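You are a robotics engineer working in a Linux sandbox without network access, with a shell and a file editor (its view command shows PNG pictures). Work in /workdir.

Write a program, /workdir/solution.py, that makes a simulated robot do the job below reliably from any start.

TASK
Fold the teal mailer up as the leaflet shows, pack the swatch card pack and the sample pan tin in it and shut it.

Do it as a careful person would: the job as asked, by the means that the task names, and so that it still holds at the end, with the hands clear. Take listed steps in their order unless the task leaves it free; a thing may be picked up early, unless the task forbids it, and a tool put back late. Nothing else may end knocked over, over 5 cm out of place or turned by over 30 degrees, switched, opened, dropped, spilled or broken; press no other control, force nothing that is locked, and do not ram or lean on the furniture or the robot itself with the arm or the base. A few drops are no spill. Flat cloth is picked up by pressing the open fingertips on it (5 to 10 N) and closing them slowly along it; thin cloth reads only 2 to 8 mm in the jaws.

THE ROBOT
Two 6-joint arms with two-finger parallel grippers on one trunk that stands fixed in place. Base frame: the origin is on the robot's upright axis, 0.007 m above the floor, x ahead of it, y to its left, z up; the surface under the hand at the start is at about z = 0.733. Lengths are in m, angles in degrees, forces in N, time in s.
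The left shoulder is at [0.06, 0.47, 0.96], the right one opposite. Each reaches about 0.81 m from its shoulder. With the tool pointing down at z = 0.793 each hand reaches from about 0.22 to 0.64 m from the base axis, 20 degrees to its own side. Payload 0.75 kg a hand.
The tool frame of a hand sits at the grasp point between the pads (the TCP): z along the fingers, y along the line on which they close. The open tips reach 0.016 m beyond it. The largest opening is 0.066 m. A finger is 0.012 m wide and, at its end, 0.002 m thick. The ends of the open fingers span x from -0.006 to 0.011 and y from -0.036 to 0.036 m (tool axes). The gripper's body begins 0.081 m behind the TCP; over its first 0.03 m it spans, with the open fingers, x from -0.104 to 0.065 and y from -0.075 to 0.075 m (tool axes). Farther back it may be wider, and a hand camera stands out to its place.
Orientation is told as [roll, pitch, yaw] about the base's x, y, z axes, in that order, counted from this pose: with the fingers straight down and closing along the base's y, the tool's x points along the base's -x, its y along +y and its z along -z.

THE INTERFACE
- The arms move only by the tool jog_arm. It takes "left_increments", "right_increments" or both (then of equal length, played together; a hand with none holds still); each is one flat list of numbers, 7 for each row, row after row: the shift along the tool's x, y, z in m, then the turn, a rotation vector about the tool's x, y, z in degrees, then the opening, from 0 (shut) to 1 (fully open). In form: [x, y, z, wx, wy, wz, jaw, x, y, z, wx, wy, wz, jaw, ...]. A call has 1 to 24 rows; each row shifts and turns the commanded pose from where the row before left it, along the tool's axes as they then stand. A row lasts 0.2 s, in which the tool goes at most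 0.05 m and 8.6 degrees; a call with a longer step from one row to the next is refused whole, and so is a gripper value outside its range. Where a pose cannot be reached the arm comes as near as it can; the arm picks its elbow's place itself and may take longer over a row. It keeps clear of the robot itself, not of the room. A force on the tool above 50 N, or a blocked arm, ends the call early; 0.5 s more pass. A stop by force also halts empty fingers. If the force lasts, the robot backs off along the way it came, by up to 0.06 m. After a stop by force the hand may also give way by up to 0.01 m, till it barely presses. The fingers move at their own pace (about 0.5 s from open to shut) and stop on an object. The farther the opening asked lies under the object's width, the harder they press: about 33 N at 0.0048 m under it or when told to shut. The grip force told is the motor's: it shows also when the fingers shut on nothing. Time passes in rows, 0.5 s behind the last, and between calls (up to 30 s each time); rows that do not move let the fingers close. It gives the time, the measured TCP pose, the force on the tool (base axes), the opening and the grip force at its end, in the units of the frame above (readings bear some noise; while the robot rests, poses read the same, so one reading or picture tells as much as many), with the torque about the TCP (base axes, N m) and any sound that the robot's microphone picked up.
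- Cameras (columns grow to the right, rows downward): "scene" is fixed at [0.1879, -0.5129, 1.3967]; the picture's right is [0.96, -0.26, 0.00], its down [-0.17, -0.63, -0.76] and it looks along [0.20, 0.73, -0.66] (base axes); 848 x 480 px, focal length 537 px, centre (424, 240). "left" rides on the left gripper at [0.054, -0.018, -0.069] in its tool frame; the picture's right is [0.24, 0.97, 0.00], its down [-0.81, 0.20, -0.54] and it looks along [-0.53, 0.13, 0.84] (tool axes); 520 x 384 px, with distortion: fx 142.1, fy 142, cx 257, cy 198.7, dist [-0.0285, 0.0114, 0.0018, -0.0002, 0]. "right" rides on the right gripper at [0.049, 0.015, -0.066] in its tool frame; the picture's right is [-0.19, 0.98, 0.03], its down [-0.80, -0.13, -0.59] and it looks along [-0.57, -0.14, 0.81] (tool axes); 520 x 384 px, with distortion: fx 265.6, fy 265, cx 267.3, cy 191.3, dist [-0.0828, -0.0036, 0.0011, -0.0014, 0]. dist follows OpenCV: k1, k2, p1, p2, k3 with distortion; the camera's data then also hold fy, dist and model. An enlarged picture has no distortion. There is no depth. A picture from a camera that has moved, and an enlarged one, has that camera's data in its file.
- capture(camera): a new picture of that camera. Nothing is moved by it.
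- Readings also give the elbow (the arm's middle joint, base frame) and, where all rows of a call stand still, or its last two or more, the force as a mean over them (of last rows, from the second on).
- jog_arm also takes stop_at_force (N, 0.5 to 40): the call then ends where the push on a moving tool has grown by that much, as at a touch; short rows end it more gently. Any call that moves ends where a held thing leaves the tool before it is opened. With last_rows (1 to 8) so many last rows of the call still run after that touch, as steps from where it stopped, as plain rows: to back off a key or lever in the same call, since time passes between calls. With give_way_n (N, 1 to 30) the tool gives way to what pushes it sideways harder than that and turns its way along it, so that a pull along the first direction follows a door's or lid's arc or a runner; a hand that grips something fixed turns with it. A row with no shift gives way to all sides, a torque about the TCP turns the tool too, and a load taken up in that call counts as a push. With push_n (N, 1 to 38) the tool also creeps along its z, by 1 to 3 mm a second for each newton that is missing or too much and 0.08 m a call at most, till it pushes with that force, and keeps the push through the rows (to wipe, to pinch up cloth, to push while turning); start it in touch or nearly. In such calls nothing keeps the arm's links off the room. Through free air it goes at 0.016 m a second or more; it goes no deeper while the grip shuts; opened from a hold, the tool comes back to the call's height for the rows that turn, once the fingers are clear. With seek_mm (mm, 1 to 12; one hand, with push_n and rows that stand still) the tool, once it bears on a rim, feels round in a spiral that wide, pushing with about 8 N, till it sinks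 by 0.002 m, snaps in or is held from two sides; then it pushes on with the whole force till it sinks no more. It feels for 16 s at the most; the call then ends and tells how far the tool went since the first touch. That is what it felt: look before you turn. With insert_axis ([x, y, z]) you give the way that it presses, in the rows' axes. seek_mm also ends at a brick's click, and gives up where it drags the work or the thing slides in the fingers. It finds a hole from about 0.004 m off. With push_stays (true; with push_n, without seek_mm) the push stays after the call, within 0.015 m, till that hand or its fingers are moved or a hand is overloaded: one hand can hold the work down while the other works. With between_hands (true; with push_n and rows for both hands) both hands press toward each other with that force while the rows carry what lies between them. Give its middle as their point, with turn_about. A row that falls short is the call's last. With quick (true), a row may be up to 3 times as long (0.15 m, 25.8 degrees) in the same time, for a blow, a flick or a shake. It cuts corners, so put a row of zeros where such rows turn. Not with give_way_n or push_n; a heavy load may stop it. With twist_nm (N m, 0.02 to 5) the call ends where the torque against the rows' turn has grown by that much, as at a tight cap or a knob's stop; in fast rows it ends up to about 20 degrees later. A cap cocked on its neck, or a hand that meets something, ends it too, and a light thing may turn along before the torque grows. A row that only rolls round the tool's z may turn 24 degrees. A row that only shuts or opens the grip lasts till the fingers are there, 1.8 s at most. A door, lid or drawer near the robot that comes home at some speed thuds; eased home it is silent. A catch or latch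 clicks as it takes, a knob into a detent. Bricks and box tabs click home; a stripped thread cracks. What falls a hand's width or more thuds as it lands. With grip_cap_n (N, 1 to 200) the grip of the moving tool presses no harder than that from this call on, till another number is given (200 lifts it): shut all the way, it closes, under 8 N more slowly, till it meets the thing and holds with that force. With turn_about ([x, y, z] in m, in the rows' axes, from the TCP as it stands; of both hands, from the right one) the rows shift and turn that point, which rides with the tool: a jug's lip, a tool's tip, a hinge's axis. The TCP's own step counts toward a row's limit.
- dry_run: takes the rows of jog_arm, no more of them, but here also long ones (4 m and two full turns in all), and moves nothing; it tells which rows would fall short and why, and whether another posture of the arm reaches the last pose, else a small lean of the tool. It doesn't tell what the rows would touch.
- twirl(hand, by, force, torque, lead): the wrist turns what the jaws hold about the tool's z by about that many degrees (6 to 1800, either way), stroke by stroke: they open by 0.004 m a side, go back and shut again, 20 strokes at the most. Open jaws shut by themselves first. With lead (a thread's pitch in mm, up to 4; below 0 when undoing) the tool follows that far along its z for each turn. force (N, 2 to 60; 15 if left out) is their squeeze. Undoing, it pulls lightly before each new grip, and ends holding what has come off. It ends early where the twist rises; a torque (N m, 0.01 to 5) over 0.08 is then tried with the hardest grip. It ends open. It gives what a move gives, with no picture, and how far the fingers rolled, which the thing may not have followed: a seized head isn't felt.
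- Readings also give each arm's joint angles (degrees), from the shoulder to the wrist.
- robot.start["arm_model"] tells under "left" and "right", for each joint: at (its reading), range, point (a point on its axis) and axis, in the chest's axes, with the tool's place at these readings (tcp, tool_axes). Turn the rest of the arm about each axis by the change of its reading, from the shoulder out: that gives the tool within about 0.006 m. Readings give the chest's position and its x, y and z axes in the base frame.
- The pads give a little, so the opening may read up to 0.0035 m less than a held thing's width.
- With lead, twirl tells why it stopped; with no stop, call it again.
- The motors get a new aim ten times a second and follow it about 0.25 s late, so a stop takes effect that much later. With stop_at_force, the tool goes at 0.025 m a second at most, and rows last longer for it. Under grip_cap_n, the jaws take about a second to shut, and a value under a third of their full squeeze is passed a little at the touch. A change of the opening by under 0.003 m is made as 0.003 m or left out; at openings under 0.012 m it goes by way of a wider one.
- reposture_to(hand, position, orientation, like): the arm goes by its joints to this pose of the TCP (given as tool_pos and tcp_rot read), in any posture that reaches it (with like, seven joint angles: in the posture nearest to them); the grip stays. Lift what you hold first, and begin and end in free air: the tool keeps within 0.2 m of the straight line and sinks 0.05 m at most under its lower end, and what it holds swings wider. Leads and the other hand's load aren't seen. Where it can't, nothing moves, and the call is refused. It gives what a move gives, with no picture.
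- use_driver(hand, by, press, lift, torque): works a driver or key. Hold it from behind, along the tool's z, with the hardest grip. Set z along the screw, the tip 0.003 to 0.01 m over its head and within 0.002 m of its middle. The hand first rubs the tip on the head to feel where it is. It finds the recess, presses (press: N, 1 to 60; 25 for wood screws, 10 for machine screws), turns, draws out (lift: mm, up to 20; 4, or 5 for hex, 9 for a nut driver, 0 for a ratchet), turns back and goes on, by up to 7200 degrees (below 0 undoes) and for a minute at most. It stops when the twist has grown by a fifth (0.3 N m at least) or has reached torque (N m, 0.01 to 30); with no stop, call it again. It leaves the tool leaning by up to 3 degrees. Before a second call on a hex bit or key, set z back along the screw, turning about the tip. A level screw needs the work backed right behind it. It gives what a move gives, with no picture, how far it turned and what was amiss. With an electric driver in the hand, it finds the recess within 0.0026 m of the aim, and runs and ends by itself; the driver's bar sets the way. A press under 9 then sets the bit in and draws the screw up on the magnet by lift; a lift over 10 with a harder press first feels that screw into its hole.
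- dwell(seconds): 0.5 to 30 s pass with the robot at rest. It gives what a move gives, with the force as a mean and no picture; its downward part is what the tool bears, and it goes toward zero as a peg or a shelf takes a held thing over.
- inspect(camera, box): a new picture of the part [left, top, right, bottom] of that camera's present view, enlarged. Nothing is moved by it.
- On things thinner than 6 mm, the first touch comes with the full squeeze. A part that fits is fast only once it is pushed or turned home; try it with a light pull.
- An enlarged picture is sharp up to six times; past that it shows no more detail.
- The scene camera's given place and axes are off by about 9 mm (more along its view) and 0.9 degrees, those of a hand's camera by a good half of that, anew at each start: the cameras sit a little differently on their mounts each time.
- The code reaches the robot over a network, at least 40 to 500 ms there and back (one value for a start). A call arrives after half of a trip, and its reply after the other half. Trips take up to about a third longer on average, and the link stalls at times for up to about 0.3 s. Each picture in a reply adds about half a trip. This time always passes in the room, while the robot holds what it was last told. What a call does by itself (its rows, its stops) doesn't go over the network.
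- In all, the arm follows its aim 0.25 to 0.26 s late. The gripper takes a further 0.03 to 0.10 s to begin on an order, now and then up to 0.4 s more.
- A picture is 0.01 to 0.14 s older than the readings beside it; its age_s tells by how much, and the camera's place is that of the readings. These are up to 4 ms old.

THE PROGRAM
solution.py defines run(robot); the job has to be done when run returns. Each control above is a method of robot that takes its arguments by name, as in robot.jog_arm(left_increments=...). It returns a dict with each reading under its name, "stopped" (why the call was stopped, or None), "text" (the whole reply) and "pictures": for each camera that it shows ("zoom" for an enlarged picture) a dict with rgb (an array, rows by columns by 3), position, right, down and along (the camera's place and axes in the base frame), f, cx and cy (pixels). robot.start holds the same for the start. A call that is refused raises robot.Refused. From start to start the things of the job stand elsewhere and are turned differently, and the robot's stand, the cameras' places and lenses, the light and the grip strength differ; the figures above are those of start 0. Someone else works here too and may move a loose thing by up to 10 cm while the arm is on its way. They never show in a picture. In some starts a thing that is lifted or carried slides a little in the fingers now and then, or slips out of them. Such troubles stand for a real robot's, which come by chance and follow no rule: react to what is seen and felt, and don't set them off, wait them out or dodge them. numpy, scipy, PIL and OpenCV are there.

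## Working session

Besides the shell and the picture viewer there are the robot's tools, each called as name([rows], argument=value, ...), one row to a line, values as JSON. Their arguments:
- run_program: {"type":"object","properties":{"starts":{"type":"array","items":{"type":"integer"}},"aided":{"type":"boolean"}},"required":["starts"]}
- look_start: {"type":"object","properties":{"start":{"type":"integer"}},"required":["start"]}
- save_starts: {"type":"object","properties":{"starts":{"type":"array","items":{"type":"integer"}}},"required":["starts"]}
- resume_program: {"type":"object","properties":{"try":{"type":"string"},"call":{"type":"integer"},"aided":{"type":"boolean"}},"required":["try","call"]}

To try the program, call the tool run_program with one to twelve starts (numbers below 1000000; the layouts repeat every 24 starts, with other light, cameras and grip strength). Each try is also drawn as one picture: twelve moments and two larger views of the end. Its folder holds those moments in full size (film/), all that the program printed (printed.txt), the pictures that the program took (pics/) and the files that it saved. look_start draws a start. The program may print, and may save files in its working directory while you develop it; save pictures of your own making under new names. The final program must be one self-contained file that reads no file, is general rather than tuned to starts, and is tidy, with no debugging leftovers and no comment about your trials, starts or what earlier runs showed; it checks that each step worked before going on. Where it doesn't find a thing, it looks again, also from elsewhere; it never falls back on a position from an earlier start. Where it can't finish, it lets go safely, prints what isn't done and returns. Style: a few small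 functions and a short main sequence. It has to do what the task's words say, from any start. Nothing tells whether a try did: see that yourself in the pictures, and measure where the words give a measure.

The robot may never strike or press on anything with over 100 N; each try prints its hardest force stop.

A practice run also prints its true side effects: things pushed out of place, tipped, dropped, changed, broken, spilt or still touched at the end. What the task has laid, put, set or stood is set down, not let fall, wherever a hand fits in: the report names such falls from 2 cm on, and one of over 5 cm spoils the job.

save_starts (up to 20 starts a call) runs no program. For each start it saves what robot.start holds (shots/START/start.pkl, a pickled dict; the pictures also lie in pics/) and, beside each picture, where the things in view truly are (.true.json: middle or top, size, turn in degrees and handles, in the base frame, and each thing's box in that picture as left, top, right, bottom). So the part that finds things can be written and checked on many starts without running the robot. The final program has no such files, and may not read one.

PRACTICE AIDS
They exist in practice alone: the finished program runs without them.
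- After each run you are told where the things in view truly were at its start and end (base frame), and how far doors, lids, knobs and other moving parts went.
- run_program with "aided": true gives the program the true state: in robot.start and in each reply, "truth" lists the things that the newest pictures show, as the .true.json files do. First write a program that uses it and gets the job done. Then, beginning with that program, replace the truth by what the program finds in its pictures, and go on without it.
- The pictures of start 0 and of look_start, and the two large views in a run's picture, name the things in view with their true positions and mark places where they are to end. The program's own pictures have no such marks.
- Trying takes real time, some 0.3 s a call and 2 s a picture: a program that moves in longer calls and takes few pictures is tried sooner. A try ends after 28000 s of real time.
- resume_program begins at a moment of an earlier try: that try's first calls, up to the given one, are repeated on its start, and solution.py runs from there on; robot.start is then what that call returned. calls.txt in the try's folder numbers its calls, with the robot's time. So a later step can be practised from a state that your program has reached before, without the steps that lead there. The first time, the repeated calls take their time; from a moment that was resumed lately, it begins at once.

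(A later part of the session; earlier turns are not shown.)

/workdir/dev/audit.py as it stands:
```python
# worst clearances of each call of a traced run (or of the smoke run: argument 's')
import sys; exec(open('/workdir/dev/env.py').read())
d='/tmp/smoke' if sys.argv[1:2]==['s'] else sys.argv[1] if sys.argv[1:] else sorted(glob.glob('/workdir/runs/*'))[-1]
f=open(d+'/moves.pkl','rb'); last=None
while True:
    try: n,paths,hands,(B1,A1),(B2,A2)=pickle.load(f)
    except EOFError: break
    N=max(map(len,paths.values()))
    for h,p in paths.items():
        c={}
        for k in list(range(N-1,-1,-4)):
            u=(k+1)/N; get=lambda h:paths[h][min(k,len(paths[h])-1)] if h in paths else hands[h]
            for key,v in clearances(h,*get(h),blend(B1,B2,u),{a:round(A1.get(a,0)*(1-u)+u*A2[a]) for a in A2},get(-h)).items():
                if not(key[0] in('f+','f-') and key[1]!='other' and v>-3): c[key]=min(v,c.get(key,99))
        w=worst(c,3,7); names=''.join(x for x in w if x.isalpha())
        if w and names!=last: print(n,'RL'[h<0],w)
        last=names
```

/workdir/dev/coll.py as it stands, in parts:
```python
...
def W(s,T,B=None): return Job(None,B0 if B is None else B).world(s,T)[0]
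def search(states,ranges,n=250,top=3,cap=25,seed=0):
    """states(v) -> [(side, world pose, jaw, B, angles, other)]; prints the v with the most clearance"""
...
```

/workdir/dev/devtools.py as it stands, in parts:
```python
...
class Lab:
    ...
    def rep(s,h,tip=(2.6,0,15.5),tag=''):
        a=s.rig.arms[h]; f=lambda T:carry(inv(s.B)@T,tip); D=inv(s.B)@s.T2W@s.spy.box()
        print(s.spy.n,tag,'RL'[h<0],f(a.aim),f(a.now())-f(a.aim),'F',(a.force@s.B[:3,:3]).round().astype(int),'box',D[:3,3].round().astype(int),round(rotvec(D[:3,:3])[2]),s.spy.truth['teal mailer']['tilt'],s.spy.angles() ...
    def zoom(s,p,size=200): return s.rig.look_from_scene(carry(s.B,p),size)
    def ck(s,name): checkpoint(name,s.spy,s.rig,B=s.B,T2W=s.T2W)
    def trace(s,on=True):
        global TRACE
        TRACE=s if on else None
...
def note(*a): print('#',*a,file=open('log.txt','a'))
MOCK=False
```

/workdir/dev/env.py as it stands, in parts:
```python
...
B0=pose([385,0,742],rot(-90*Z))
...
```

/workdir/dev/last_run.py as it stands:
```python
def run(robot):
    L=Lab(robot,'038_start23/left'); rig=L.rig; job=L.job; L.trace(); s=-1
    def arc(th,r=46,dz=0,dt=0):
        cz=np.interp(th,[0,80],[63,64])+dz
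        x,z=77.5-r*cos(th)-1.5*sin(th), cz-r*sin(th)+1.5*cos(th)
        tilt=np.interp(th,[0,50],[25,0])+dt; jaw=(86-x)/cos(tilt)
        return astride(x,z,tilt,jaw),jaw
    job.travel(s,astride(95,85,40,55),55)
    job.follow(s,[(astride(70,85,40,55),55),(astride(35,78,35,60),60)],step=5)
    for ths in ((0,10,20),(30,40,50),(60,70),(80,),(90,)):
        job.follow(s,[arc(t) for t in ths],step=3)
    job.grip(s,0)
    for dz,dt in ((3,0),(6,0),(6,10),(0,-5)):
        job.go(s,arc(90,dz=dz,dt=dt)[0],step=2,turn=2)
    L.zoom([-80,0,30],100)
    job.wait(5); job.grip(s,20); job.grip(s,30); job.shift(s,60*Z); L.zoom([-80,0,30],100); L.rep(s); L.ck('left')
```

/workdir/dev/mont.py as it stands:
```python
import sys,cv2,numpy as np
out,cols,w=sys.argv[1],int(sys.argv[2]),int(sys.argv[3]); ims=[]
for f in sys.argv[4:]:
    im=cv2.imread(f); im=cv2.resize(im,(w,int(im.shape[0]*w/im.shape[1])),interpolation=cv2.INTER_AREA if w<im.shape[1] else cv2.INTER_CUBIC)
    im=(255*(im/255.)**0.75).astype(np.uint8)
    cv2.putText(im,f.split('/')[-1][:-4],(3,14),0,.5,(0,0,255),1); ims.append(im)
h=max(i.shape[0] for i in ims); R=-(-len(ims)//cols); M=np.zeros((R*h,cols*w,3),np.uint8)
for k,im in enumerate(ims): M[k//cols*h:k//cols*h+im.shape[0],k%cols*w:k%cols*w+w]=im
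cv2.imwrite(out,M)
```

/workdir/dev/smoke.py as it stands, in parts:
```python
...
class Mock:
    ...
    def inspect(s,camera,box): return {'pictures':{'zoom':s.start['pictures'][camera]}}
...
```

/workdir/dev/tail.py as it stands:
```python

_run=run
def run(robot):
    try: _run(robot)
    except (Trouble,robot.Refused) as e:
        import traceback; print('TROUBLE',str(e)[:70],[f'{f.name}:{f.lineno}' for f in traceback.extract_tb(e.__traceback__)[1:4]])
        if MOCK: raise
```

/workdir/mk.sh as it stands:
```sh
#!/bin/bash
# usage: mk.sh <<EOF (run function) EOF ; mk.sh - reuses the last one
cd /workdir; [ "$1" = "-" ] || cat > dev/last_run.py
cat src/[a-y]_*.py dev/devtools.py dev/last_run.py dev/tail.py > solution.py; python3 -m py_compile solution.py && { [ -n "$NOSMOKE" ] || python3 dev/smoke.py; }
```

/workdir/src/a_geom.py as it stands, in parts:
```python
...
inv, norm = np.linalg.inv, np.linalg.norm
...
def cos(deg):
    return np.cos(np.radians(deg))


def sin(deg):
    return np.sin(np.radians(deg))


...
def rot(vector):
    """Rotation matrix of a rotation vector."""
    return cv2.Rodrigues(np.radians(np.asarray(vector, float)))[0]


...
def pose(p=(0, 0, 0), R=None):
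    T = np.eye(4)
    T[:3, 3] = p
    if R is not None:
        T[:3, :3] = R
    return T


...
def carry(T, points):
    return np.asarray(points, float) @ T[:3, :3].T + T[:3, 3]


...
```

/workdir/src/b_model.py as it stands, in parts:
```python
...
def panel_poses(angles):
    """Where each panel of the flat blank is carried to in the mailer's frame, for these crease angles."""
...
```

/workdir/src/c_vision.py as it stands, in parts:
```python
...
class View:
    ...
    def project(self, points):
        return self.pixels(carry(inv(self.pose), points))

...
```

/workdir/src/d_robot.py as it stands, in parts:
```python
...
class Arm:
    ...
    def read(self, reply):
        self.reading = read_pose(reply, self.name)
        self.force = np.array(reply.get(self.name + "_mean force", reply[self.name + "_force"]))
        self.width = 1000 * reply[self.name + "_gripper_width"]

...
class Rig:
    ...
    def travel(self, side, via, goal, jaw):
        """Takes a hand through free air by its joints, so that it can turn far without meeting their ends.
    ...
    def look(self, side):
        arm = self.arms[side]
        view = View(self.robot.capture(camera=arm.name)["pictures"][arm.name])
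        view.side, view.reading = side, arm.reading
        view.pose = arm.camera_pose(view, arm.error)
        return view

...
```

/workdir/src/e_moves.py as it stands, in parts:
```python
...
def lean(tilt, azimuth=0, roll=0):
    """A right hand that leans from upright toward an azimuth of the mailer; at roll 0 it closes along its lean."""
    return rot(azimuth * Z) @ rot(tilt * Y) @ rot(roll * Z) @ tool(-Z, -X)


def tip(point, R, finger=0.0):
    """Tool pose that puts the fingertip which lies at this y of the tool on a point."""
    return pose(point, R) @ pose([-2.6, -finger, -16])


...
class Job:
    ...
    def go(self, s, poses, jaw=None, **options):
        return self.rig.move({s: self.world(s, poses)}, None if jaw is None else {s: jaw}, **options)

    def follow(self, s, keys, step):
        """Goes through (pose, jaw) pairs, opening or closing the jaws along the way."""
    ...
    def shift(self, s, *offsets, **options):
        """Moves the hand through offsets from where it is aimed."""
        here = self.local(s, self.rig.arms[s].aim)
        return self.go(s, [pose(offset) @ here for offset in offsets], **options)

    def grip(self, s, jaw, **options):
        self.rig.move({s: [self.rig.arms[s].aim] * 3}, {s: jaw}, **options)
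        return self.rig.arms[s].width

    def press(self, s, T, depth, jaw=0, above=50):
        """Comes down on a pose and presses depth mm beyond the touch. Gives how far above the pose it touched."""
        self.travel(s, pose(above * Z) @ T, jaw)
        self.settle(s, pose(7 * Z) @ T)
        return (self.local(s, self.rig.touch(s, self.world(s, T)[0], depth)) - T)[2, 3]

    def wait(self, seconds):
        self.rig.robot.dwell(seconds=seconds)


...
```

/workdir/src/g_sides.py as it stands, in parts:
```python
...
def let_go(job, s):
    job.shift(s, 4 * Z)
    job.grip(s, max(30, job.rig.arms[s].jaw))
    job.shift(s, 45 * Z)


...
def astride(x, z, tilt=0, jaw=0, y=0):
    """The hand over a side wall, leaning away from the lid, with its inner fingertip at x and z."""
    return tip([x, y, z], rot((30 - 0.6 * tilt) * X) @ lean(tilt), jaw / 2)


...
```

```bash
cd /workdir; ./mk.sh <<'E'
def run(robot):
    L=Lab(robot,'038_start23/left'); rig=L.rig; job=L.job; L.trace(); s=-1
    def arc(th,r=46,dz=0,dt=0,dx=0):
        cz=np.interp(th,[0,80],[63,66])+dz
        x,z=77.5-r*cos(th)-1.5*sin(th), cz-r*sin(th)+1.5*cos(th)
        tilt=np.interp(th,[0,50],[25,0])+dt; jaw=(86-x)/cos(tilt)
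        return astride(x+dx,z,tilt,jaw),jaw
    def n(t):
        a={(k,1):L.spy.truth[k,s]['now'] for k in('outer','top','inner')}
        note(t,*a.values(),carry(panel_poses(a)['inner',1],[206.9,0,1.5])[::2],round(rig.arms[s].width,1),rig.reply['left_grip_force'] if not MOCK else 0)
    job.travel(s,astride(95,85,40,55),55)
    job.follow(s,[(astride(70,85,40,55),55),(astride(35,78,35,60),60)],step=5)
    job.follow(s,[arc(t) for t in range(0,91,10)],step=3); n('arc')
    job.grip(s,0); n('shut'); L.ck('pinched'); rig.look(1)
    for cap in (20,12,8,5):
        job.grip(s,0,grip_cap_n=cap); job.wait(1); n(cap)
    job.grip(s,0,grip_cap_n=10)
    for dz,dt,dx in ((-3,0,0),(-3,-10,0),(-3,-10,3)):
        job.go(s,arc(90,dz=dz,dt=dt,dx=dx)[0],step=2,turn=2); n('w')
    job.grip(s,0,grip_cap_n=200); n('hard')
    job.go(s,arc(90,dz=-3,dt=-18)[0],step=2,turn=2); n('w')
    job.go(s,arc(90)[0],step=2,turn=2); n('w')
    job.wait(5); job.grip(s,20); job.grip(s,30); job.shift(s,60*Z); n('end'); L.zoom([-80,0,30],100); L.rep(s); L.ck('left')
E
```

```text
smoke ok 27 []
```

resume_program(try="038_start23", call=259, aided=true)

```text
start 23: the program ran to its end; ended at 953 s after 29 calls; force stops 0; side effects: post box front is still touched; post box right front ear is still touched; picture: runs/042_start23/film.png
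truly, at the start (base frame, m): teal mailer middle [0.37, 0.098, 0.749], turned -97.0 degrees; swatch card pack middle [0.332, -0.267, 0.756], turned 110.0 degrees; teal mailer inside top [0.374, 0.097, 0.751], turned -97.0 degrees; sample pan tin middle [0.589, 0.262, 0.758], turned -125.0 degrees; teal mailer right inner wall middle [0.349, -0.077, 0.749], turned to -0.0 degrees (shut 90.0, open 0.0); teal mailer right wall top middle [0.353, -0.046, 0.749], turned to -0.0 degrees (shut 90.0, open 0.0); teal mailer right outer wall middle [0.357, -0.014, 0.749], turned to -0.0 degrees (shut 90.0, open 0.0); teal mailer right front ear middle [0.279, 0.005, 0.749], turned to -0.0 degrees (shut 90.0, open 0.0); teal mailer right back ear middle [0.436, -0.013, 0.749], turned to 0.0 degrees (shut 90.0, open 0.0); teal mailer right lid wing middle [0.518, -0.013, 0.749], turned to 0.0 degrees (shut 90.0, open 0.0); teal mailer left front ear middle [0.303, 0.209, 0.749], turned to -0.0 degrees (shut 90.0, open 0.0); teal mailer front wall middle [0.29, 0.107, 0.749], turned to -0.0 degrees (shut 90.0, open 0.0); teal mailer back wall middle [0.45, 0.088, 0.749], turned to -0.0 degrees (shut 90.0, open 0.0); teal mailer left outer wall middle [0.383, 0.21, 0.749], turned to -0.0 degrees (shut 90.0, open 0.0); teal mailer left wall top middle [0.387, 0.242, 0.749], turned to -0.0 degrees (shut 90.0, open 0.0); teal mailer left inner wall middle [0.391, 0.273, 0.749], turned to -0.0 degrees (shut 90.0, open 0.0)
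truly, at the end (base frame, m): teal mailer middle [0.402, 0.015, 0.75], turned -92.0 degrees; swatch card pack middle [0.332, -0.267, 0.756], turned 110.0 degrees; teal mailer inside top [0.406, 0.015, 0.751], turned -92.0 degrees; sample pan tin middle [0.589, 0.262, 0.758], turned -125.0 degrees; teal mailer left inner wall middle [0.405, 0.105, 0.808], turned to 66.4 degrees (shut 90.0, open 0.0); teal mailer right front ear middle [0.367, -0.071, 0.778], turned to 70.7 degrees (shut 90.0, open 0.0); teal mailer front wall middle [0.349, 0.017, 0.778], turned to 86.8 degrees (shut 90.0, open 0.0); teal mailer left wall top middle [0.406, 0.133, 0.799], turned to 49.9 degrees (shut 90.0, open 0.0); teal mailer left lid wing middle [0.47, 0.106, 0.857], turned to 0.0 degrees (shut 90.0, open 0.0); teal mailer left front ear middle [0.374, 0.096, 0.779], turned to 89.3 degrees (shut 90.0, open 0.0); teal mailer left back ear middle [0.437, 0.096, 0.78], turned to 84.1 degrees (shut 90.0, open 0.0); teal mailer left outer wall middle [0.405, 0.116, 0.773], turned to 52.4 degrees (shut 90.0, open 0.0); teal mailer right back ear middle [0.431, -0.069, 0.78], turned to 82.9 degrees (shut 90.0, open 0.0); teal mailer right outer wall middle [0.398, -0.097, 0.75], turned to 0.9 degrees (shut 90.0, open 0.0); teal mailer lid middle [0.467, 0.013, 0.857], turned to -0.6 degrees (shut 90.0, open 0.0); teal mailer right wall top middle [0.397, -0.13, 0.751], turned to 0.4 degrees (shut 90.0, open 0.0)
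truly, parts that move: teal mailer right inner wall turns from 90 (shut) to 0 (open) degrees: -0 at the start, -0 to 0.2 on the way, 0.2 at the end; teal mailer right wall top turns from 90 (shut) to 0 (open) degrees: -0 at the start, -0 to 0.4 on the way, 0.4 at the end; teal mailer right outer wall turns from 90 (shut) to 0 (open) degrees: -0 at the start, -0 to 1.3 on the way, 0.9 at the end; teal mailer right front ear turns from 90 (shut) to 0 (open) degrees: -0 at the start, -0 to 76.1 on the way, 70.7 at the end; teal mailer right back ear turns from 90 (shut) to 0 (open) degrees: 0 at the start, 0 to 82.9 on the way, 82.9 at the end; teal mailer right lid wing turns from 90 (shut) to 0 (open) degrees: 0 at the start, 0 to 0 on the way, 0 at the end; teal mailer left front ear turns from 90 (shut) to 0 (open) degrees: -0 at the start, -0 to 90 on the way, 89.3 at the end; teal mailer front wall turns from 90 (shut) to 0 (open) degrees: -0 at the start, -0 to 87.7 on the way, 86.8 at the end
  !! 264 stopped in row 9 (left hand): the held thing left the tool; the commanded pose is now the measured one
CHECKPOINT pinched call 266 t 913.7
287  L [-81.   -0.3  80.4] [1.6 1.5 4.4] F [ 0 -1 -4] box [0 1 1] 1 0 Lbe=84 Lfe=89 Linn=66 Lout=52 Ltop=50 Rbe=83 Rfe=71 Rout=1 back=83? front=87 lid=-1
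CHECKPOINT left call 288 t 953.0
```

```bash
cd /workdir; ./lg
```

```text
261 L(-116 2 67) e(-2 -1 -2) F(-1 2 2) w55 box(-1 0 1 y0 t0) Lbe=84 Lfe=89 Linn=41 Lout=43 Ltop=54 Rbe=83 Rfe=76 back=84 front=88
262 L(-60 3 61) e(-1 0 -1) F(-7 -7 4) w61 box(-1 0 0 y0 t0) Lbe=90 Lout=90
264 L(-81 0 24) e(0 0 0) F(0 -2 0) w13 box(-1 0 0 y0 t0) Linn=109 Ltop=70
# arc 89.8 69.8 108.8 [75.5  3.1] 13.0 0.1
265 L(-81 0 24) e(0 0 0) F(-1 -1 -1) w8 box(-1 0 1 y0 t0) 
# shut 89.9 70.9 109.2 [77.   2.9] 8.3 25.5
266 R(42 -58 37) e(-3 5 6) F(1 -1 3) w3 L(-81 0 24) e(0 0 0) F(-1 -1 -1) w8 box(-1 0 1 y0 t0) 
268 L(-81 0 24) e(0 0 0) F(-1 -1 -1) w8 box(-1 0 1 y0 t0) 
# 20 89.9 70.9 109.2 [77.   2.9] 8.3 20.2
270 L(-81 0 24) e(0 0 0) F(-1 -1 -1) w9 box(-1 0 1 y0 t0) 
# 12 89.9 70.9 109.2 [77.   2.9] 8.6 13.7
272 L(-81 0 24) e(0 0 0) F(-1 -1 -1) w9 box(-1 0 1 y0 t0) 
# 8 89.9 70.9 109.2 [77.   2.9] 8.8 7.0
274 L(-81 0 24) e(0 0 0) F(-2 -1 -1) w9 box(-1 0 1 y0 t0) 
# 5 89.9 70.9 109.2 [77.   2.9] 8.8 7.3
276 L(-81 0 24) e(0 0 0) F(-2 -1 -2) w9 box(-1 0 1 y0 t0) 
277 L(-81 0 17) e(1 2 7) F(-4 -6 12) w9 box(0 1 1 y0 t0) Ltop=72
# w 90.3 71.6 108.5 [76.9  2.8] 8.8 7.7
278 L(-81 -1 18) e(-1 4 8) F(-16 -6 11) w12 box(1 1 2 y-1 t1) Linn=106 Ltop=74
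# w 90.4 73.7 106.4 [76.9  2.6] 12.5 11.5
279 L(-84 -1 18) e(2 4 8) F(8 5 0) w12 box(1 2 2 y0 t2) 
# w 90.4 72.6 107.5 [76.9  2.7] 12.5 11.6
280 L(-84 -1 18) e(2 3 8) F(5 3 0) w12 box(0 1 2 y0 t2) Linn=110 Ltop=70 Rfe=74
# hard 90.5 70.4 109.7 [77.   2.9] 11.7 33.0
281 L(-81 -1 18) e(-3 5 12) F(-25 -9 18) w19 box(2 4 5 y0 t5) Rout=1
# w 90.5 71.3 108.8 [76.9  2.8] 19.0 33.5
282 L(-81 0 20) e(2 4 7) F(6 4 -2) w8 box(2 4 1 y1 t0) Linn=120 Ltop=60 Rfe=71
# w 90.4 60.1 119.5 [77.  4.] 8.1 29.0
284 L(-81 0 20) e(3 3 7) F(0 -1 0) w20 box(1 3 1 y1 t0) Linn=107 Ltop=63
285 L(-81 0 20) e(3 3 7) F(2 0 0) w30 box(1 3 1 y1 t0) Linn=100
286 L(-81 0 80) e(2 2 4) F(0 -1 -4) w30 box(0 1 1 y1 t0) Lbe=84 Linn=66 Lout=52 Ltop=50
# end 52.4 49.9 66.4 [59.6 65.6] 30.2 0.0
288 R(42 -58 37) e(-2 5 6) F(2 -1 1) w2 L(-81 0 80) e(2 2 5) F(0 0 -5) w30 box(0 1 1 y1 t0) 
```

```bash
cd /workdir; ./mk.sh <<'E'
def run(robot):
    L=Lab(robot,'042_start23/pinched'); rig=L.rig; job=L.job; L.trace(); s=-1
    let_go(job,1)
    job.travel(1,tip([40,-10,90],lean(50,-10,0)),66)
    for k,(p,t,roll) in enumerate((([20,-10,45],55,90),)):
        job.travel(1,tip(np.array(p)+50*Z,lean(t,0,roll)),66)
        job.go(1,tip(p,lean(t,0,roll)),66)
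        v=rig.look(1); uv=v.project(carry(job.frame,[[-76,0,4]]))[0][0]; print(uv,carry(inv(job.frame),v.pose[:3,3]))
        if not MOCK: robot.inspect(camera='right',box=[int(uv[0]-45),int(uv[1]-33),int(uv[0]+45),int(uv[1]+33)])
E
python3 dev/audit.py s
```

```text
smoke ok 10 []
267 R f+/Rfe=-6 f+/front=-4
275 R rail/Rwin=3
276 R f+/front=-8 rail/Rwin=-4 rail/lid=6
```

```bash
cd /workdir; sed -i 's/    job.travel(1,tip(\[40,-10,90\].*//; s/(\[20,-10,45\],55,90)/([20,-30,75],55,90)/' dev/last_run.py; ./mk.sh -; python3 dev/audit.py s
```

```text
smoke ok 8 []
267 R f+/Rfe=-6 f+/front=-4
```

resume_program(try="042_start23", call=266, aided=true)

```text
start 23: the program ran to its end; ended at 940 s after 10 calls; force stops 0; side effects: post box left side is still touched; post box left inner is still touched; picture: runs/043_start23/film.png
truly, at the start (base frame, m): teal mailer middle [0.37, 0.098, 0.749], turned -97.0 degrees; swatch card pack middle [0.332, -0.267, 0.756], turned 110.0 degrees; teal mailer inside top [0.374, 0.097, 0.751], turned -97.0 degrees; sample pan tin middle [0.589, 0.262, 0.758], turned -125.0 degrees; teal mailer right inner wall middle [0.349, -0.077, 0.749], turned to -0.0 degrees (shut 90.0, open 0.0); teal mailer right wall top middle [0.353, -0.046, 0.749], turned to -0.0 degrees (shut 90.0, open 0.0); teal mailer right outer wall middle [0.357, -0.014, 0.749], turned to -0.0 degrees (shut 90.0, open 0.0); teal mailer right front ear middle [0.279, 0.005, 0.749], turned to -0.0 degrees (shut 90.0, open 0.0); teal mailer right back ear middle [0.436, -0.013, 0.749], turned to 0.0 degrees (shut 90.0, open 0.0); teal mailer right lid wing middle [0.518, -0.013, 0.749], turned to 0.0 degrees (shut 90.0, open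 0.0); teal mailer left front ear middle [0.303, 0.209, 0.749], turned to -0.0 degrees (shut 90.0, open 0.0); teal mailer front wall middle [0.29, 0.107, 0.749], turned to -0.0 degrees (shut 90.0, open 0.0); teal mailer back wall middle [0.45, 0.088, 0.749], turned to -0.0 degrees (shut 90.0, open 0.0); teal mailer left outer wall middle [0.383, 0.21, 0.749], turned to -0.0 degrees (shut 90.0, open 0.0); teal mailer left wall top middle [0.387, 0.242, 0.749], turned to -0.0 degrees (shut 90.0, open 0.0); teal mailer left inner wall middle [0.391, 0.273, 0.749], turned to -0.0 degrees (shut 90.0, open 0.0)
truly, at the end (base frame, m): teal mailer middle [0.401, 0.015, 0.75], turned -92.0 degrees; swatch card pack middle [0.332, -0.267, 0.756], turned 110.0 degrees; teal mailer inside top [0.405, 0.014, 0.752], turned -92.0 degrees; sample pan tin middle [0.589, 0.262, 0.758], turned -125.0 degrees; teal mailer left inner wall middle [0.404, 0.092, 0.782], turned to 109.1 degrees (shut 90.0, open 0.0); teal mailer left outer wall middle [0.405, 0.098, 0.779], turned to 89.9 degrees (shut 90.0, open 0.0); teal mailer left wall top middle [0.404, 0.095, 0.809], turned to 71.0 degrees (shut 90.0, open 0.0); teal mailer left front ear middle [0.374, 0.096, 0.778], turned to 89.5 degrees (shut 90.0, open 0.0); teal mailer left back ear middle [0.437, 0.093, 0.78], turned to 89.5 degrees (shut 90.0, open 0.0); teal mailer front wall middle [0.349, 0.016, 0.779], turned to 87.6 degrees (shut 90.0, open 0.0); teal mailer right front ear middle [0.368, -0.07, 0.779], turned to 75.4 degrees (shut 90.0, open 0.0); teal mailer lid middle [0.466, 0.012, 0.857], turned to -0.6 degrees (shut 90.0, open 0.0); teal mailer left lid wing middle [0.47, 0.105, 0.857], turned to 0.0 degrees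 (shut 90.0, open 0.0); teal mailer back wall middle [0.456, 0.013, 0.779], turned to 83.3 degrees (shut 90.0, open 0.0); teal mailer right back ear middle [0.431, -0.069, 0.78], turned to 82.9 degrees (shut 90.0, open 0.0); teal mailer right lid wing middle [0.463, -0.081, 0.858], turned to 0.0 degrees (shut 90.0, open 0.0)
truly, parts that move: teal mailer right inner wall turns from 90 (shut) to 0 (open) degrees: -0 at the start, -0 to 0.2 on the way, 0.2 at the end; teal mailer right wall top turns from 90 (shut) to 0 (open) degrees: -0 at the start, -0 to 0.4 on the way, 0.4 at the end; teal mailer right outer wall turns from 90 (shut) to 0 (open) degrees: -0 at the start, -0 to 0.9 on the way, 0.9 at the end; teal mailer right front ear turns from 90 (shut) to 0 (open) degrees: -0 at the start, -0 to 76.1 on the way, 75.4 at the end; teal mailer right back ear turns from 90 (shut) to 0 (open) degrees: 0 at the start, 0 to 82.9 on the way, 82.9 at the end; teal mailer right lid wing turns from 90 (shut) to 0 (open) degrees: 0 at the start, 0 to 0 on the way, 0 at the end; teal mailer left front ear turns from 90 (shut) to 0 (open) degrees: -0 at the start, -0 to 90 on the way, 89.5 at the end; teal mailer front wall turns from 90 (shut) to 0 (open) degrees: -0 at the start, -0 to 87.7 on the way, 87.6 at the end
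[251.7 120.4] [114.5 -44.4  97.4]
```

```bash
cd /workdir; python3 dev/mont.py view/m.png 2 700 runs/043_start23/pics/*.png
```

```text
(no output)
```

View /workdir/view/m.png

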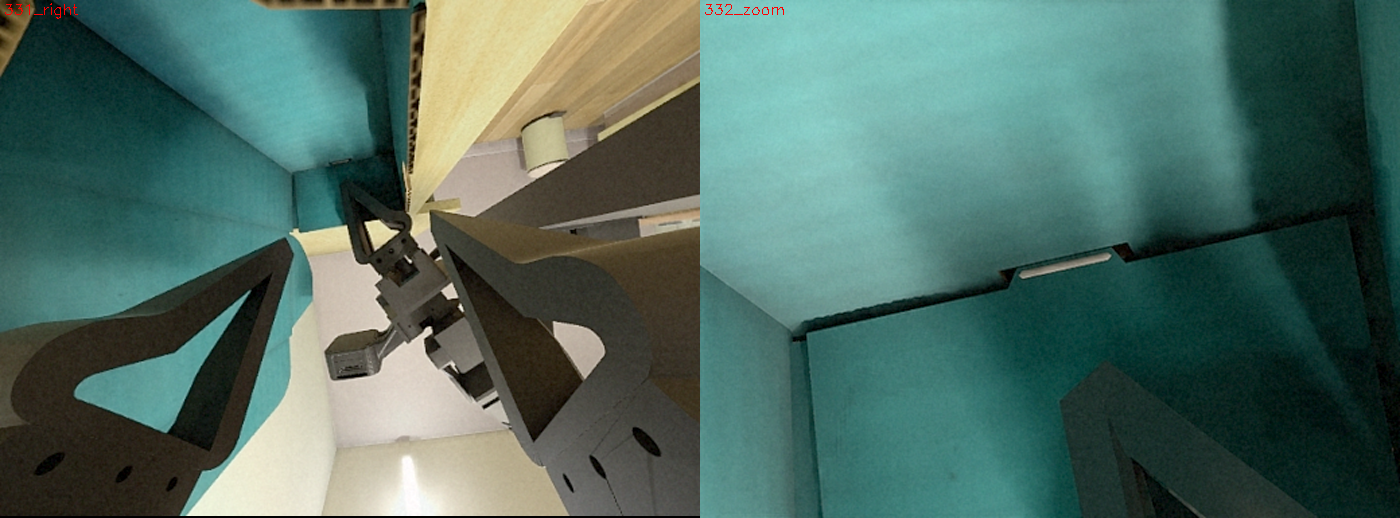

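```bash
cd /workdir; ./mk.sh <<'E'
def run(robot):
    L=Lab(robot,'026_start23/placed'); rig=L.rig; job=L.job; L.trace()
    def z(p,w=44):
        v=rig.look(1); uv=v.project(carry(job.frame,[p]))[0][0]; print(uv,carry(inv(job.frame),v.pose[:3,3]))
        if not MOCK: robot.inspect(camera='right',box=[int(uv[0]-w),int(uv[1]-w*.74),int(uv[0]+w),int(uv[1]+w*.74)])
    job.travel(1,tip([55,0,60],lean(10,0,90)),66)
    job.go(1,tip([55,0,12],lean(10,0,90)),66); z([77,0,3])
    job.go(1,tip([70,0,12],lean(45,0,90)),66); z([77,0,3])
    job.go(1,tip([77,0,52],lean(10,-90,90)),66)
    job.go(1,tip([77,5,12],lean(45,-90,90)),66); z([77,0,3])
    job.go(1,tip([204,5,12],lean(45,-90,90)),66); z([204,0,3])
E
```

```text
smoke ok 8 []
```

resume_program(try="026_start23", call=44, aided=true)

```text
start 23: the program ran to its end; ended at 116 s after 16 calls; force stops 0; side effects: post box right inner is still touched; picture: runs/044_start23/film.png
truly, at the start (base frame, m): teal mailer middle [0.37, 0.098, 0.749], turned -97.0 degrees; swatch card pack middle [0.332, -0.267, 0.756], turned 110.0 degrees; teal mailer inside top [0.374, 0.097, 0.751], turned -97.0 degrees; sample pan tin middle [0.589, 0.262, 0.758], turned -125.0 degrees; teal mailer right inner wall middle [0.349, -0.077, 0.749], turned to -0.0 degrees (shut 90.0, open 0.0); teal mailer right wall top middle [0.353, -0.046, 0.749], turned to -0.0 degrees (shut 90.0, open 0.0); teal mailer right outer wall middle [0.357, -0.014, 0.749], turned to -0.0 degrees (shut 90.0, open 0.0); teal mailer right front ear middle [0.279, 0.005, 0.749], turned to -0.0 degrees (shut 90.0, open 0.0); teal mailer right back ear middle [0.436, -0.013, 0.749], turned to 0.0 degrees (shut 90.0, open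 0.0); teal mailer right lid wing middle [0.518, -0.013, 0.749], turned to 0.0 degrees (shut 90.0, open 0.0); teal mailer left front ear middle [0.303, 0.209, 0.749], turned to -0.0 degrees (shut 90.0, open 0.0); teal mailer front wall middle [0.29, 0.107, 0.749], turned to -0.0 degrees (shut 90.0, open 0.0); teal mailer back wall middle [0.45, 0.088, 0.749], turned to -0.0 degrees (shut 90.0, open 0.0); teal mailer left outer wall middle [0.383, 0.21, 0.749], turned to -0.0 degrees (shut 90.0, open 0.0); teal mailer left wall top middle [0.387, 0.242, 0.749], turned to -0.0 degrees (shut 90.0, open 0.0); teal mailer left inner wall middle [0.391, 0.273, 0.749], turned to -0.0 degrees (shut 90.0, open 0.0)
truly, at the end (base frame, m): teal mailer middle [0.389, 0.014, 0.75], turned -93.0 degrees; swatch card pack middle [0.332, -0.267, 0.756], turned 110.0 degrees; teal mailer inside top [0.393, 0.014, 0.751], turned -93.0 degrees; sample pan tin middle [0.589, 0.262, 0.758], turned -125.0 degrees; teal mailer right inner wall middle [0.381, -0.162, 0.75], turned to 0.0 degrees (shut 90.0, open 0.0); teal mailer right wall top middle [0.382, -0.131, 0.749], turned to -0.0 degrees (shut 90.0, open 0.0); teal mailer left outer wall middle [0.395, 0.127, 0.75], turned to 0.0 degrees (shut 90.0, open 0.0); teal mailer left wall top middle [0.396, 0.159, 0.75], turned to 0.3 degrees (shut 90.0, open 0.0); teal mailer right outer wall middle [0.384, -0.098, 0.75], turned to -0.0 degrees (shut 90.0, open 0.0); teal mailer left front ear middle [0.315, 0.12, 0.75], turned to 0.1 degrees (shut 90.0, open 0.0); teal mailer left inner wall middle [0.398, 0.19, 0.75], turned to 0.0 degrees (shut 90.0, open 0.0); teal mailer left back ear middle [0.473, 0.113, 0.75], turned to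 0.0 degrees (shut 90.0, open 0.0); teal mailer right front ear middle [0.305, -0.084, 0.75], turned to 0.0 degrees (shut 90.0, open 0.0); teal mailer right back ear middle [0.463, -0.092, 0.75], turned to 0.0 degrees (shut 90.0, open 0.0); teal mailer front wall middle [0.309, 0.018, 0.75], turned to 0.1 degrees (shut 90.0, open 0.0); teal mailer back wall middle [0.47, 0.01, 0.75], turned to -0.0 degrees (shut 90.0, open 0.0)
truly, parts that move: teal mailer right inner wall turns from 90 (shut) to 0 (open) degrees: -0 at the start, -0 to -0 on the way, 0 at the end; teal mailer right wall top turns from 90 (shut) to 0 (open) degrees: -0 at the start, -0 to 0.2 on the way, -0 at the end; teal mailer right outer wall turns from 90 (shut) to 0 (open) degrees: -0 at the start, -0 to 0.1 on the way, -0 at the end; teal mailer right front ear turns from 90 (shut) to 0 (open) degrees: -0 at the start, -0 to -0 on the way, 0 at the end; teal mailer right back ear turns from 90 (shut) to 0 (open) degrees: 0 at the start, 0 to 0 on the way, 0 at the end; teal mailer right lid wing turns from 90 (shut) to 0 (open) degrees: 0 at the start, 0 to 0 on the way, 0 at the end; teal mailer left front ear turns from 90 (shut) to 0 (open) degrees: -0 at the start, -0 to 0.1 on the way, 0.1 at the end; teal mailer front wall turns from 90 (shut) to 0 (open) degrees: -0 at the start, -0 to 0.1 on the way, 0.1 at the end
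[254.9 136.8] [114.  -18.4  88.1]
[259.8 161.9] [162.3 -19.2  39.3]
[263.  162.7] [ 59.8 -86.1  38.7]
[262.  164.1] [186.  -87.7  39.1]
```

```bash
cd /workdir; python3 dev/mont.py view/m.png 2 600 runs/044_start23/pics/*zoom.png
```

```text
(no output)
```

View /workdir/view/m.png

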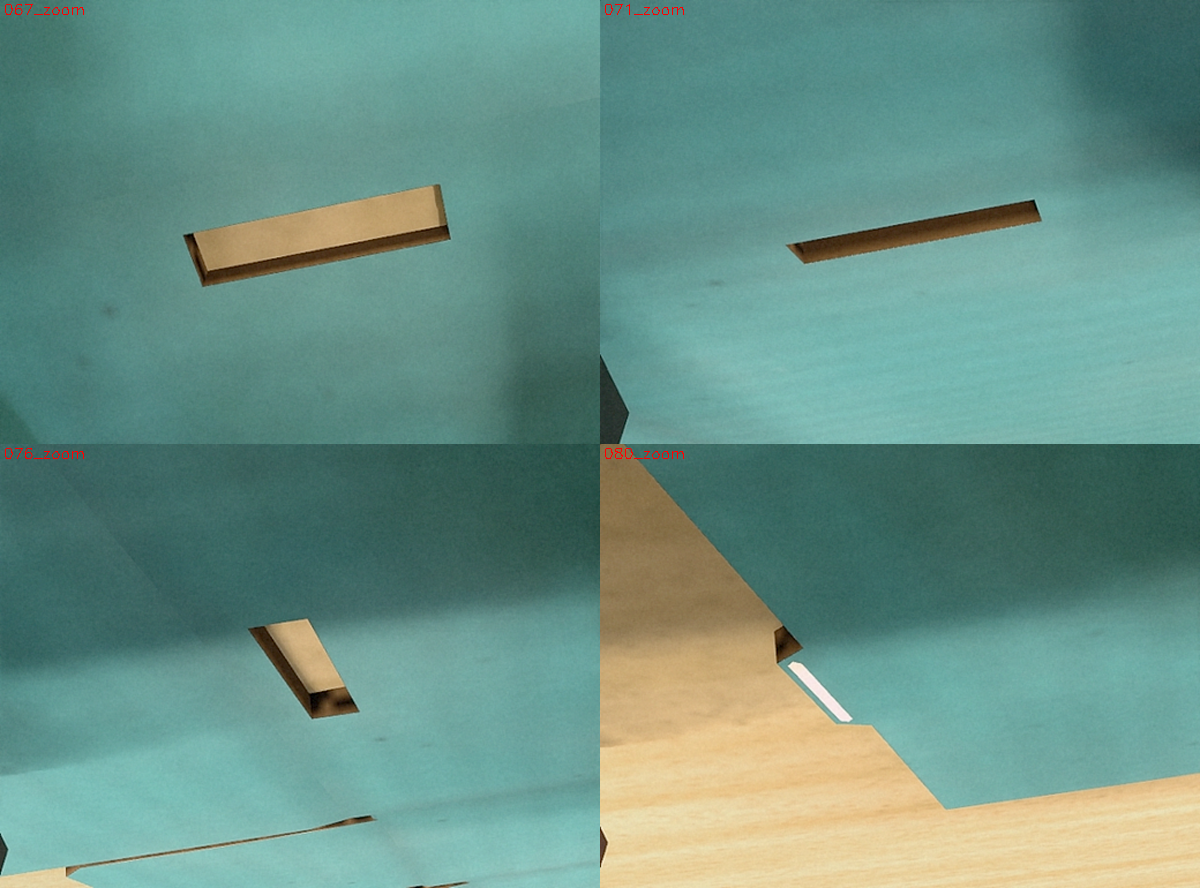

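```bash
cd /workdir; cat dev/coll.py dev/env.py dev/audit.py dev/smoke.py
```

```text
# clearance model (dev only): needs a_geom, b_model
from scipy.spatial import ConvexHull
from scipy.optimize import minimize
def _box(lo,hi): return np.array([[x,y,z] for x in(lo[0],hi[0]) for y in(lo[1],hi[1]) for z in(lo[2],hi[2])],float)
# the finger from 20 mm behind its tip on
_FING=np.array([[x,y,z] for z,xs,ys in((-4,(-9.6,11.9),(1.5,10)),(-36,(-21,18.5),(4,23)),(-53,(-27.5,27),(6,26)),(-74,(-20,20),(6,26))) for x in xs for y in ys],float)
_PARTS={'rail':_box((-20,-75,-105),(20,75,-74)),'body':_box((-40,-25,-135),(20,25,-86)),'d405':_box((-112,-22,-139),(-63,22,-94)),'cam':_box((20,-30,-100),(63,30,-73)),
 'wrist':np.array([[35*cos(a),35*sin(a),z] for a in range(0,360,45) for z in(-135,-225)]),'f+':_FING,'f-':_FING*[1,-1,1]}
_HULL={k:ConvexHull(v) for k,v in _PARTS.items()}
_EQ={k:np.unique(h.equations.round(5),axis=0) for k,h in _HULL.items()}
_SURF={k:np.unique(np.vstack([np.linspace(h.points[t[i]],h.points[t[i-1]],6) for t in h.simplices for i in range(3)]).round(1),axis=0) for k,h in _HULL.items()}
def _sh(k,jaw): return {'f+':.5,'f-':-.5}.get(k,0)*jaw*Y
def _grid(o):
    g=np.stack(np.meshgrid(*[np.arange(a+2,b,9) for a,b in zip(o.min(0),o.max(0))]),-1).reshape(-1,2)
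    g=np.vstack([g[inside(o,g)],o,rim_samples(o,5)[0][:,:2]]); return np.c_[g,np.full(len(g),1.5)]
_PP={k:_grid(v[3]) for k,v in PANELS.items()}
_NAMES=list(_PP); _CUT=np.cumsum([0]+[len(_PP[n]) for n in _NAMES])[:-1]; _CACHE={}
def _cloud(angles):
    key=tuple(sorted((nm(k),round(float(v),1)) for k,v in angles.items()))
    if key not in _CACHE:
        P=panel_poses(angles); _CACHE[key]=np.vstack([carry(P[n],_PP[n]) for n in _NAMES])
    return _CACHE[key]
def forearm(side,T):
    q=inverse(side,T); R=rot(side*q[0]*Z)@rot(q[1]*Y); e=shoulder(side)+R@UPPER_ARM
    return np.linspace(e,T[:3,3]-WRIST_TO_TCP*T[:3,2],8)
def clearances(side,T,jaw,B,angles,other=None):
    out={}; Ti=inv(T); pts=carry(Ti@B,_cloud(angles))
    if other: op=carry(Ti@other[0],np.vstack([v+_sh(k,other[1]) for k,v in _SURF.items()]))
    for k,E in _EQ.items():
        d=np.minimum.reduceat((E[:,:3]@(pts-_sh(k,jaw)).T+E[:,3:]).max(0),_CUT)-1.5
        for n,v in zip(_NAMES,d): out[k,nm(n)]=v
        w=carry(T,_SURF[k]+_sh(k,jaw)); out[k,'table']=w[:,2].min()-B[2,3]; out[k,'platform']=np.maximum(w[:,0]-173,w[:,2]-833).min()
        if other: out[k,'other']=(E[:,:3]@(op-_sh(k,jaw)).T+E[:,3:]).max(0).min()
    out['arm','mailer']=norm(carry(Ti,forearm(side,T))[:,None]-pts[::9],axis=2).min()-35
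    q=inverse(side,T)
    for n,v in(('q1',69-q[1]),('q2',q[2]-25),('q3',170-abs(q[3])),('q4lo',q[4]-8),('q4hi',124-q[4]),('q5',173-abs(q[5]))): out['joint',n]=v
    return out
def worst(c,n=3,lim=12): return ' '.join(f'{a}/{b}={v:.0f}' for (a,b),v in sorted(c.items(),key=lambda t:t[1]*wt(t[0]))[:n] if v*wt((a,b))<lim)
def wt(k): return 4 if k[0] in('f+','f-') and k[1]!='other' else 1.5 if k[0]=='joint' else 1
def margin(c): return min(v*wt(k) for k,v in c.items())
def W(s,T,B=None): return Job(None,B0 if B is None else B).world(s,T)[0]
def search(states,ranges,n=250,top=3,cap=25,seed=0):
    """states(v) -> [(side, world pose, jaw, B, angles, other)]; prints the v with the most clearance"""
    rng=np.random.default_rng(seed); lo,hi=np.array(ranges,float).T
    def f(v):
        m=np.array([min(margin(clearances(*s)),cap) for s in states(np.clip(v,lo,hi))]); return -(m.min()+.1*m.mean())
    c=sorted(rng.uniform(lo,hi,(n,len(lo))),key=f); res=[]; used=[]
    for v in c:
        if any((abs(v-u)<.25*(hi-lo)+1e-6).all() for u in used): continue
        used.append(v); r=minimize(f,v,method='Nelder-Mead',options=dict(maxfev=40*len(v),initial_simplex=np.vstack([v,v+np.diag(.08*(hi-lo)+1e-3)])))
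        v=np.clip(r.x,lo,hi); print(v.round(),f'{-r.fun/1.1:.0f}',' | '.join(worst(clearances(*s),2,20) for s in states(v)))
        if len(used)>=top: break
import glob
for _f in sorted(glob.glob('/workdir/src/[a-y]_*.py'))+['/workdir/dev/devtools.py','/workdir/dev/coll.py']: exec(compile(open(_f).read(),_f,'exec'))
B0=pose([385,0,742],rot(-90*Z))
def at(p,R,tip=(2.6,0,16),B=B0): return B@pose(p,R)@pose(-np.array(tip,float))
# worst clearances of each call of a traced run (or of the smoke run: argument 's')
import sys; exec(open('/workdir/dev/env.py').read())
d='/tmp/smoke' if sys.argv[1:2]==['s'] else sys.argv[1] if sys.argv[1:] else sorted(glob.glob('/workdir/runs/*'))[-1]
f=open(d+'/moves.pkl','rb'); last=None
while True:
    try: n,paths,hands,(B1,A1),(B2,A2)=pickle.load(f)
    except EOFError: break
    N=max(map(len,paths.values()))
    for h,p in paths.items():
        c={}
        for k in list(range(N-1,-1,-4)):
            u=(k+1)/N; get=lambda h:paths[h][min(k,len(paths[h])-1)] if h in paths else hands[h]
            for key,v in clearances(h,*get(h),blend(B1,B2,u),{a:round(A1.get(a,0)*(1-u)+u*A2[a]) for a in A2},get(-h)).items():
                if not(key[0] in('f+','f-') and key[1]!='other' and v>-3): c[key]=min(v,c.get(key,99))
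        w=worst(c,3,7); names=''.join(x for x in w if x.isalpha())
        if w and names!=last: print(n,'RL'[h<0],w)
        last=names
# kinematic stand-in for the robot: catches typos, over-long rows and joint limits before a real try
import io,contextlib,sys,traceback
exec(open('solution.py').read())
class Mock:
    class Refused(Exception): pass
    def __init__(s):
        s.start=pickle.load(open('/workdir/shots/23/start.pkl','rb')); s.start['truth']=json.load(open('/workdir/shots/23/pics/000_scene.true.json'))['things']
        s.T={h:read_pose(s.start,h) for h in('left','right')}; s.w={h:.066 for h in s.T}; s.warn={}; s.n=0
    def mock(s,rig):
        s.T={a.name:a.command for a in rig.arms.values()}
    def jog_arm(s,**k):
        r=dict(s.start); r['truth']=None; s.n+=1
        for h,sd in(('left',-1),('right',1)):
            for row in np.reshape(k.get(h+'_increments',[]),(-1,7)):
                assert norm(row[:3])<=.05 and norm(row[3:6])<=8.6,(s.n,h,row)
                s.T[h]=s.T[h]@nudge(np.r_[row[:3]*1000,row[3:6]]); s.w[h]=row[6]*.066
                q=inverse(sd,s.T[h])
                if q[1]>69 or q[2]<14 or abs(q[3])>172 or not 8<q[4]<124 or abs(q[5])>173: s.warn[s.n,h]=q.round()
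            r[h+'_tool_pos']=s.T[h][:3,3]/1000; r[h+'_tcp_rot']=Rotation.from_matrix(s.T[h][:3,:3]@DOWN).as_euler('xyz',degrees=True); r[h+'_gripper_width']=s.w[h]
        return r
    def dwell(s,**k): return s.jog_arm()
    def dry_run(s,**k): return {'text':'every row is in reach'}
    def capture(s,camera): return {'pictures':s.start['pictures']}
    def inspect(s,camera,box): return {'pictures':{'zoom':s.start['pictures'][camera]}}
os.makedirs('/tmp/smoke',exist_ok=True); os.chdir('/tmp/smoke'); os.system('rm -f moves.pkl log.txt'); m=Mock()
Rig.touch=lambda s,side,goal,depth=0:(s.move({side:goal}),goal)[1]
MOCK=True; Rig.settle=lambda s,side,goal,within=0:s.move({side:goal})
_le=lift_edge
def lift_edge(*a,**k):
    h=Job.hand; Job.hand=lambda j,s:pose(20*X)@h(j,s); _le(*a,**k); Job.hand=h
_restore=restore
def restore(path,spy):
    spy.truth={}; return _restore(path,spy)
try:
    with contextlib.redirect_stdout(io.StringIO()): run(m)
    print('smoke ok',m.n,list(m.warn.items())[:6])
except Exception: print(traceback.format_exc()[-900:])
```

```bash
cd /workdir; cat > /tmp/t.py <<'E'
exec(open('/workdir/dev/env.py').read())
for s in (1,-1):
    A={'front':88,'back':85}
    for h in (1,-1):
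        A.update({('front ear',h):90,('back ear',h):90,('outer',h):90,('top',h):75,('inner',h):105})
    def st(v):
        P=W(s,tip([75.5,v[4],22],rot(v[5]*X)@lean(0),4.5)); Q=W(-s,tip([-77.5,v[3],63],lean(*v[:3])))
        return [(-s,Q,0,B0,A,(P,9)),(s,P,26,B0,A,(Q,0))]
    search(st,[(30,75),(-35,10),(-200,200),(5,40),(-20,10),(10,35)],n=200,top=3)
E
time python3 /tmp/t.py
```

```text
[ 75. -16. 179.  21.  -7.  29.] 2 cam/back=2 cam/lid=2 | f+/other=2 f+/front=0
[  71.  -13. -184.   15.  -20.   19.] 2 cam/lid=2 f+/other=4 | f+/other=2 f+/front=0
[ 56.  -7. 180.  10.  -7.  30.] -1 cam/lid=-1 f+/other=1 | f+/other=-1 f+/front=-0
[  70.  -12. -184.   14.  -20.   19.] 1 cam/lid=1 f-/other=2 | f-/other=1 f-/front=0
[ 75. -15. 176.  19.  -5.  31.] 2 cam/lid=2 cam/back=3 | f-/other=2 f-/front=0
[ 57.  -7. 174.   9.  -7.  30.] -1 cam/lid=-1 f-/other=1 | f-/other=-1 f-/front=-0
real	0m3.210s
user	0m3.252s
sys	0m0.084s
```

```bash
cd /workdir; ./mk.sh <<'E'
def run(robot):
    L=Lab(robot,'042_start23/pinched'); rig=L.rig; job=L.job; L.trace(); s=-1
    def n(t):
        a={(k,1):L.spy.truth[k,s]['now'] for k in('outer','top','inner')}
        note(t,*a.values(),carry(panel_poses(a)['inner',1],[206.9,0,1.5])[::2],round(rig.arms[s].width,1),rig.reply['left_grip_force'] if not MOCK else 0)
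    job.grip(s,0,grip_cap_n=12)
    for k in range(4): job.shift(s,-5*Z,step=2); n('down')
    if L.spy.truth['top',s]['now']<80:
        job.shift(s,10*Z); job.grip(s,0,grip_cap_n=7)
        let_go(job,1)
        job.press(1,tip([-77.5,24,64],lean(72,-16,178)),2); n('touch')
        for k in range(4): job.shift(1,-3*Z,step=2); n('press')
        L.zoom([-80,0,50],100); job.wait(20); job.shift(1,50*Z); n('off')
    job.grip(s,25,grip_cap_n=200); job.shift(s,60*Z); n('end'); L.zoom([-80,0,30],100); L.ck('left')
E
python3 dev/audit.py s
```

```text
smoke ok 24 []
267 L f+/Lout=-3
270 L f-/front=-4 f+/Lout=-3
272 L f+/Lout=-4
274 R f+/Rfe=-6 f+/front=-4
279 R f-/other=3 f+/other=6
280 R body/other=3 cam/lid=3 f-/other=4
281 R cam/lid=2 cam/back=2 d405/other=3
282 R cam/back=1 cam/lid=1 d405/other=2
283 R d405/other=1 cam/back=1 cam/lid=1
284 R d405/other=-0 cam/lid=1 cam/back=1
285 R cam/back=1 d405/other=1 cam/lid=1
288 R f+/other=-0 cam/lid=6 cam/tuck=7
289 L rail/other=-0 f-/other=5
290 L f-/other=-1 rail/other=1
292 R f-/other=-3 d405/other=1 f+/other=1
292 L f-/other=-1 rail/other=1
```

resume_program(try="042_start23", call=266, aided=true)

```text
start 23: the program ran to its end; ended at 984 s after 31 calls; force stops 0; side effects: none; picture: runs/045_start23/film.png
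truly, at the start (base frame, m): teal mailer middle [0.37, 0.098, 0.749], turned -97.0 degrees; swatch card pack middle [0.332, -0.267, 0.756], turned 110.0 degrees; teal mailer inside top [0.374, 0.097, 0.751], turned -97.0 degrees; sample pan tin middle [0.589, 0.262, 0.758], turned -125.0 degrees; teal mailer right inner wall middle [0.349, -0.077, 0.749], turned to -0.0 degrees (shut 90.0, open 0.0); teal mailer right wall top middle [0.353, -0.046, 0.749], turned to -0.0 degrees (shut 90.0, open 0.0); teal mailer right outer wall middle [0.357, -0.014, 0.749], turned to -0.0 degrees (shut 90.0, open 0.0); teal mailer right front ear middle [0.279, 0.005, 0.749], turned to -0.0 degrees (shut 90.0, open 0.0); teal mailer right back ear middle [0.436, -0.013, 0.749], turned to 0.0 degrees (shut 90.0, open 0.0); teal mailer right lid wing middle [0.518, -0.013, 0.749], turned to 0.0 degrees (shut 90.0, open 0.0); teal mailer left front ear middle [0.303, 0.209, 0.749], turned to -0.0 degrees (shut 90.0, open 0.0); teal mailer front wall middle [0.29, 0.107, 0.749], turned to -0.0 degrees (shut 90.0, open 0.0); teal mailer back wall middle [0.45, 0.088, 0.749], turned to -0.0 degrees (shut 90.0, open 0.0); teal mailer left outer wall middle [0.383, 0.21, 0.749], turned to -0.0 degrees (shut 90.0, open 0.0); teal mailer left wall top middle [0.387, 0.242, 0.749], turned to -0.0 degrees (shut 90.0, open 0.0); teal mailer left inner wall middle [0.391, 0.273, 0.749], turned to -0.0 degrees (shut 90.0, open 0.0)
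truly, at the end (base frame, m): teal mailer middle [0.405, 0.013, 0.749], turned -92.0 degrees; swatch card pack middle [0.332, -0.267, 0.756], turned 110.0 degrees; teal mailer inside top [0.409, 0.013, 0.751], turned -92.0 degrees; sample pan tin middle [0.589, 0.262, 0.758], turned -125.0 degrees; teal mailer left wall top middle [0.408, 0.093, 0.808], turned to 74.6 degrees (shut 90.0, open 0.0); teal mailer left lid wing middle [0.473, 0.104, 0.857], turned to 0.0 degrees (shut 90.0, open 0.0); teal mailer left inner wall middle [0.408, 0.09, 0.781], turned to 104.4 degrees (shut 90.0, open 0.0); teal mailer left outer wall middle [0.408, 0.097, 0.779], turned to 89.7 degrees (shut 90.0, open 0.0); teal mailer left front ear middle [0.378, 0.095, 0.778], turned to 89.4 degrees (shut 90.0, open 0.0); teal mailer left back ear middle [0.44, 0.092, 0.78], turned to 89.4 degrees (shut 90.0, open 0.0); teal mailer lid middle [0.469, 0.011, 0.857], turned to -0.6 degrees (shut 90.0, open 0.0); teal mailer back wall middle [0.459, 0.011, 0.778], turned to 83.3 degrees (shut 90.0, open 0.0); teal mailer front wall middle [0.352, 0.015, 0.778], turned to 87.5 degrees (shut 90.0, open 0.0); teal mailer tuck flap middle [0.479, 0.01, 0.931], turned to -0.0 degrees (shut 90.0, open 0.0); teal mailer right lid wing middle [0.465, -0.082, 0.857], turned to 0.0 degrees (shut 90.0, open 0.0); teal mailer right back ear middle [0.434, -0.071, 0.779], turned to 82.8 degrees (shut 90.0, open 0.0)
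truly, parts that move: teal mailer right inner wall turns from 90 (shut) to 0 (open) degrees: -0 at the start, -0 to 0.2 on the way, 0.2 at the end; teal mailer right wall top turns from 90 (shut) to 0 (open) degrees: -0 at the start, -0 to 0.4 on the way, 0.4 at the end; teal mailer right outer wall turns from 90 (shut) to 0 (open) degrees: -0 at the start, -0 to 0.9 on the way, 0.9 at the end; teal mailer right front ear turns from 90 (shut) to 0 (open) degrees: -0 at the start, -0 to -0 on the way, -0 at the end; teal mailer right back ear turns from 90 (shut) to 0 (open) degrees: 0 at the start, 0 to 82.9 on the way, 82.8 at the end; teal mailer right lid wing turns from 90 (shut) to 0 (open) degrees: 0 at the start, 0 to 0 on the way, 0 at the end; teal mailer left front ear turns from 90 (shut) to 0 (open) degrees: -0 at the start, -0 to 90 on the way, 89.4 at the end; teal mailer front wall turns from 90 (shut) to 0 (open) degrees: -0 at the start, -0 to 87.8 on the way, 87.5 at the end
CHECKPOINT left call 297 t 984.2
```

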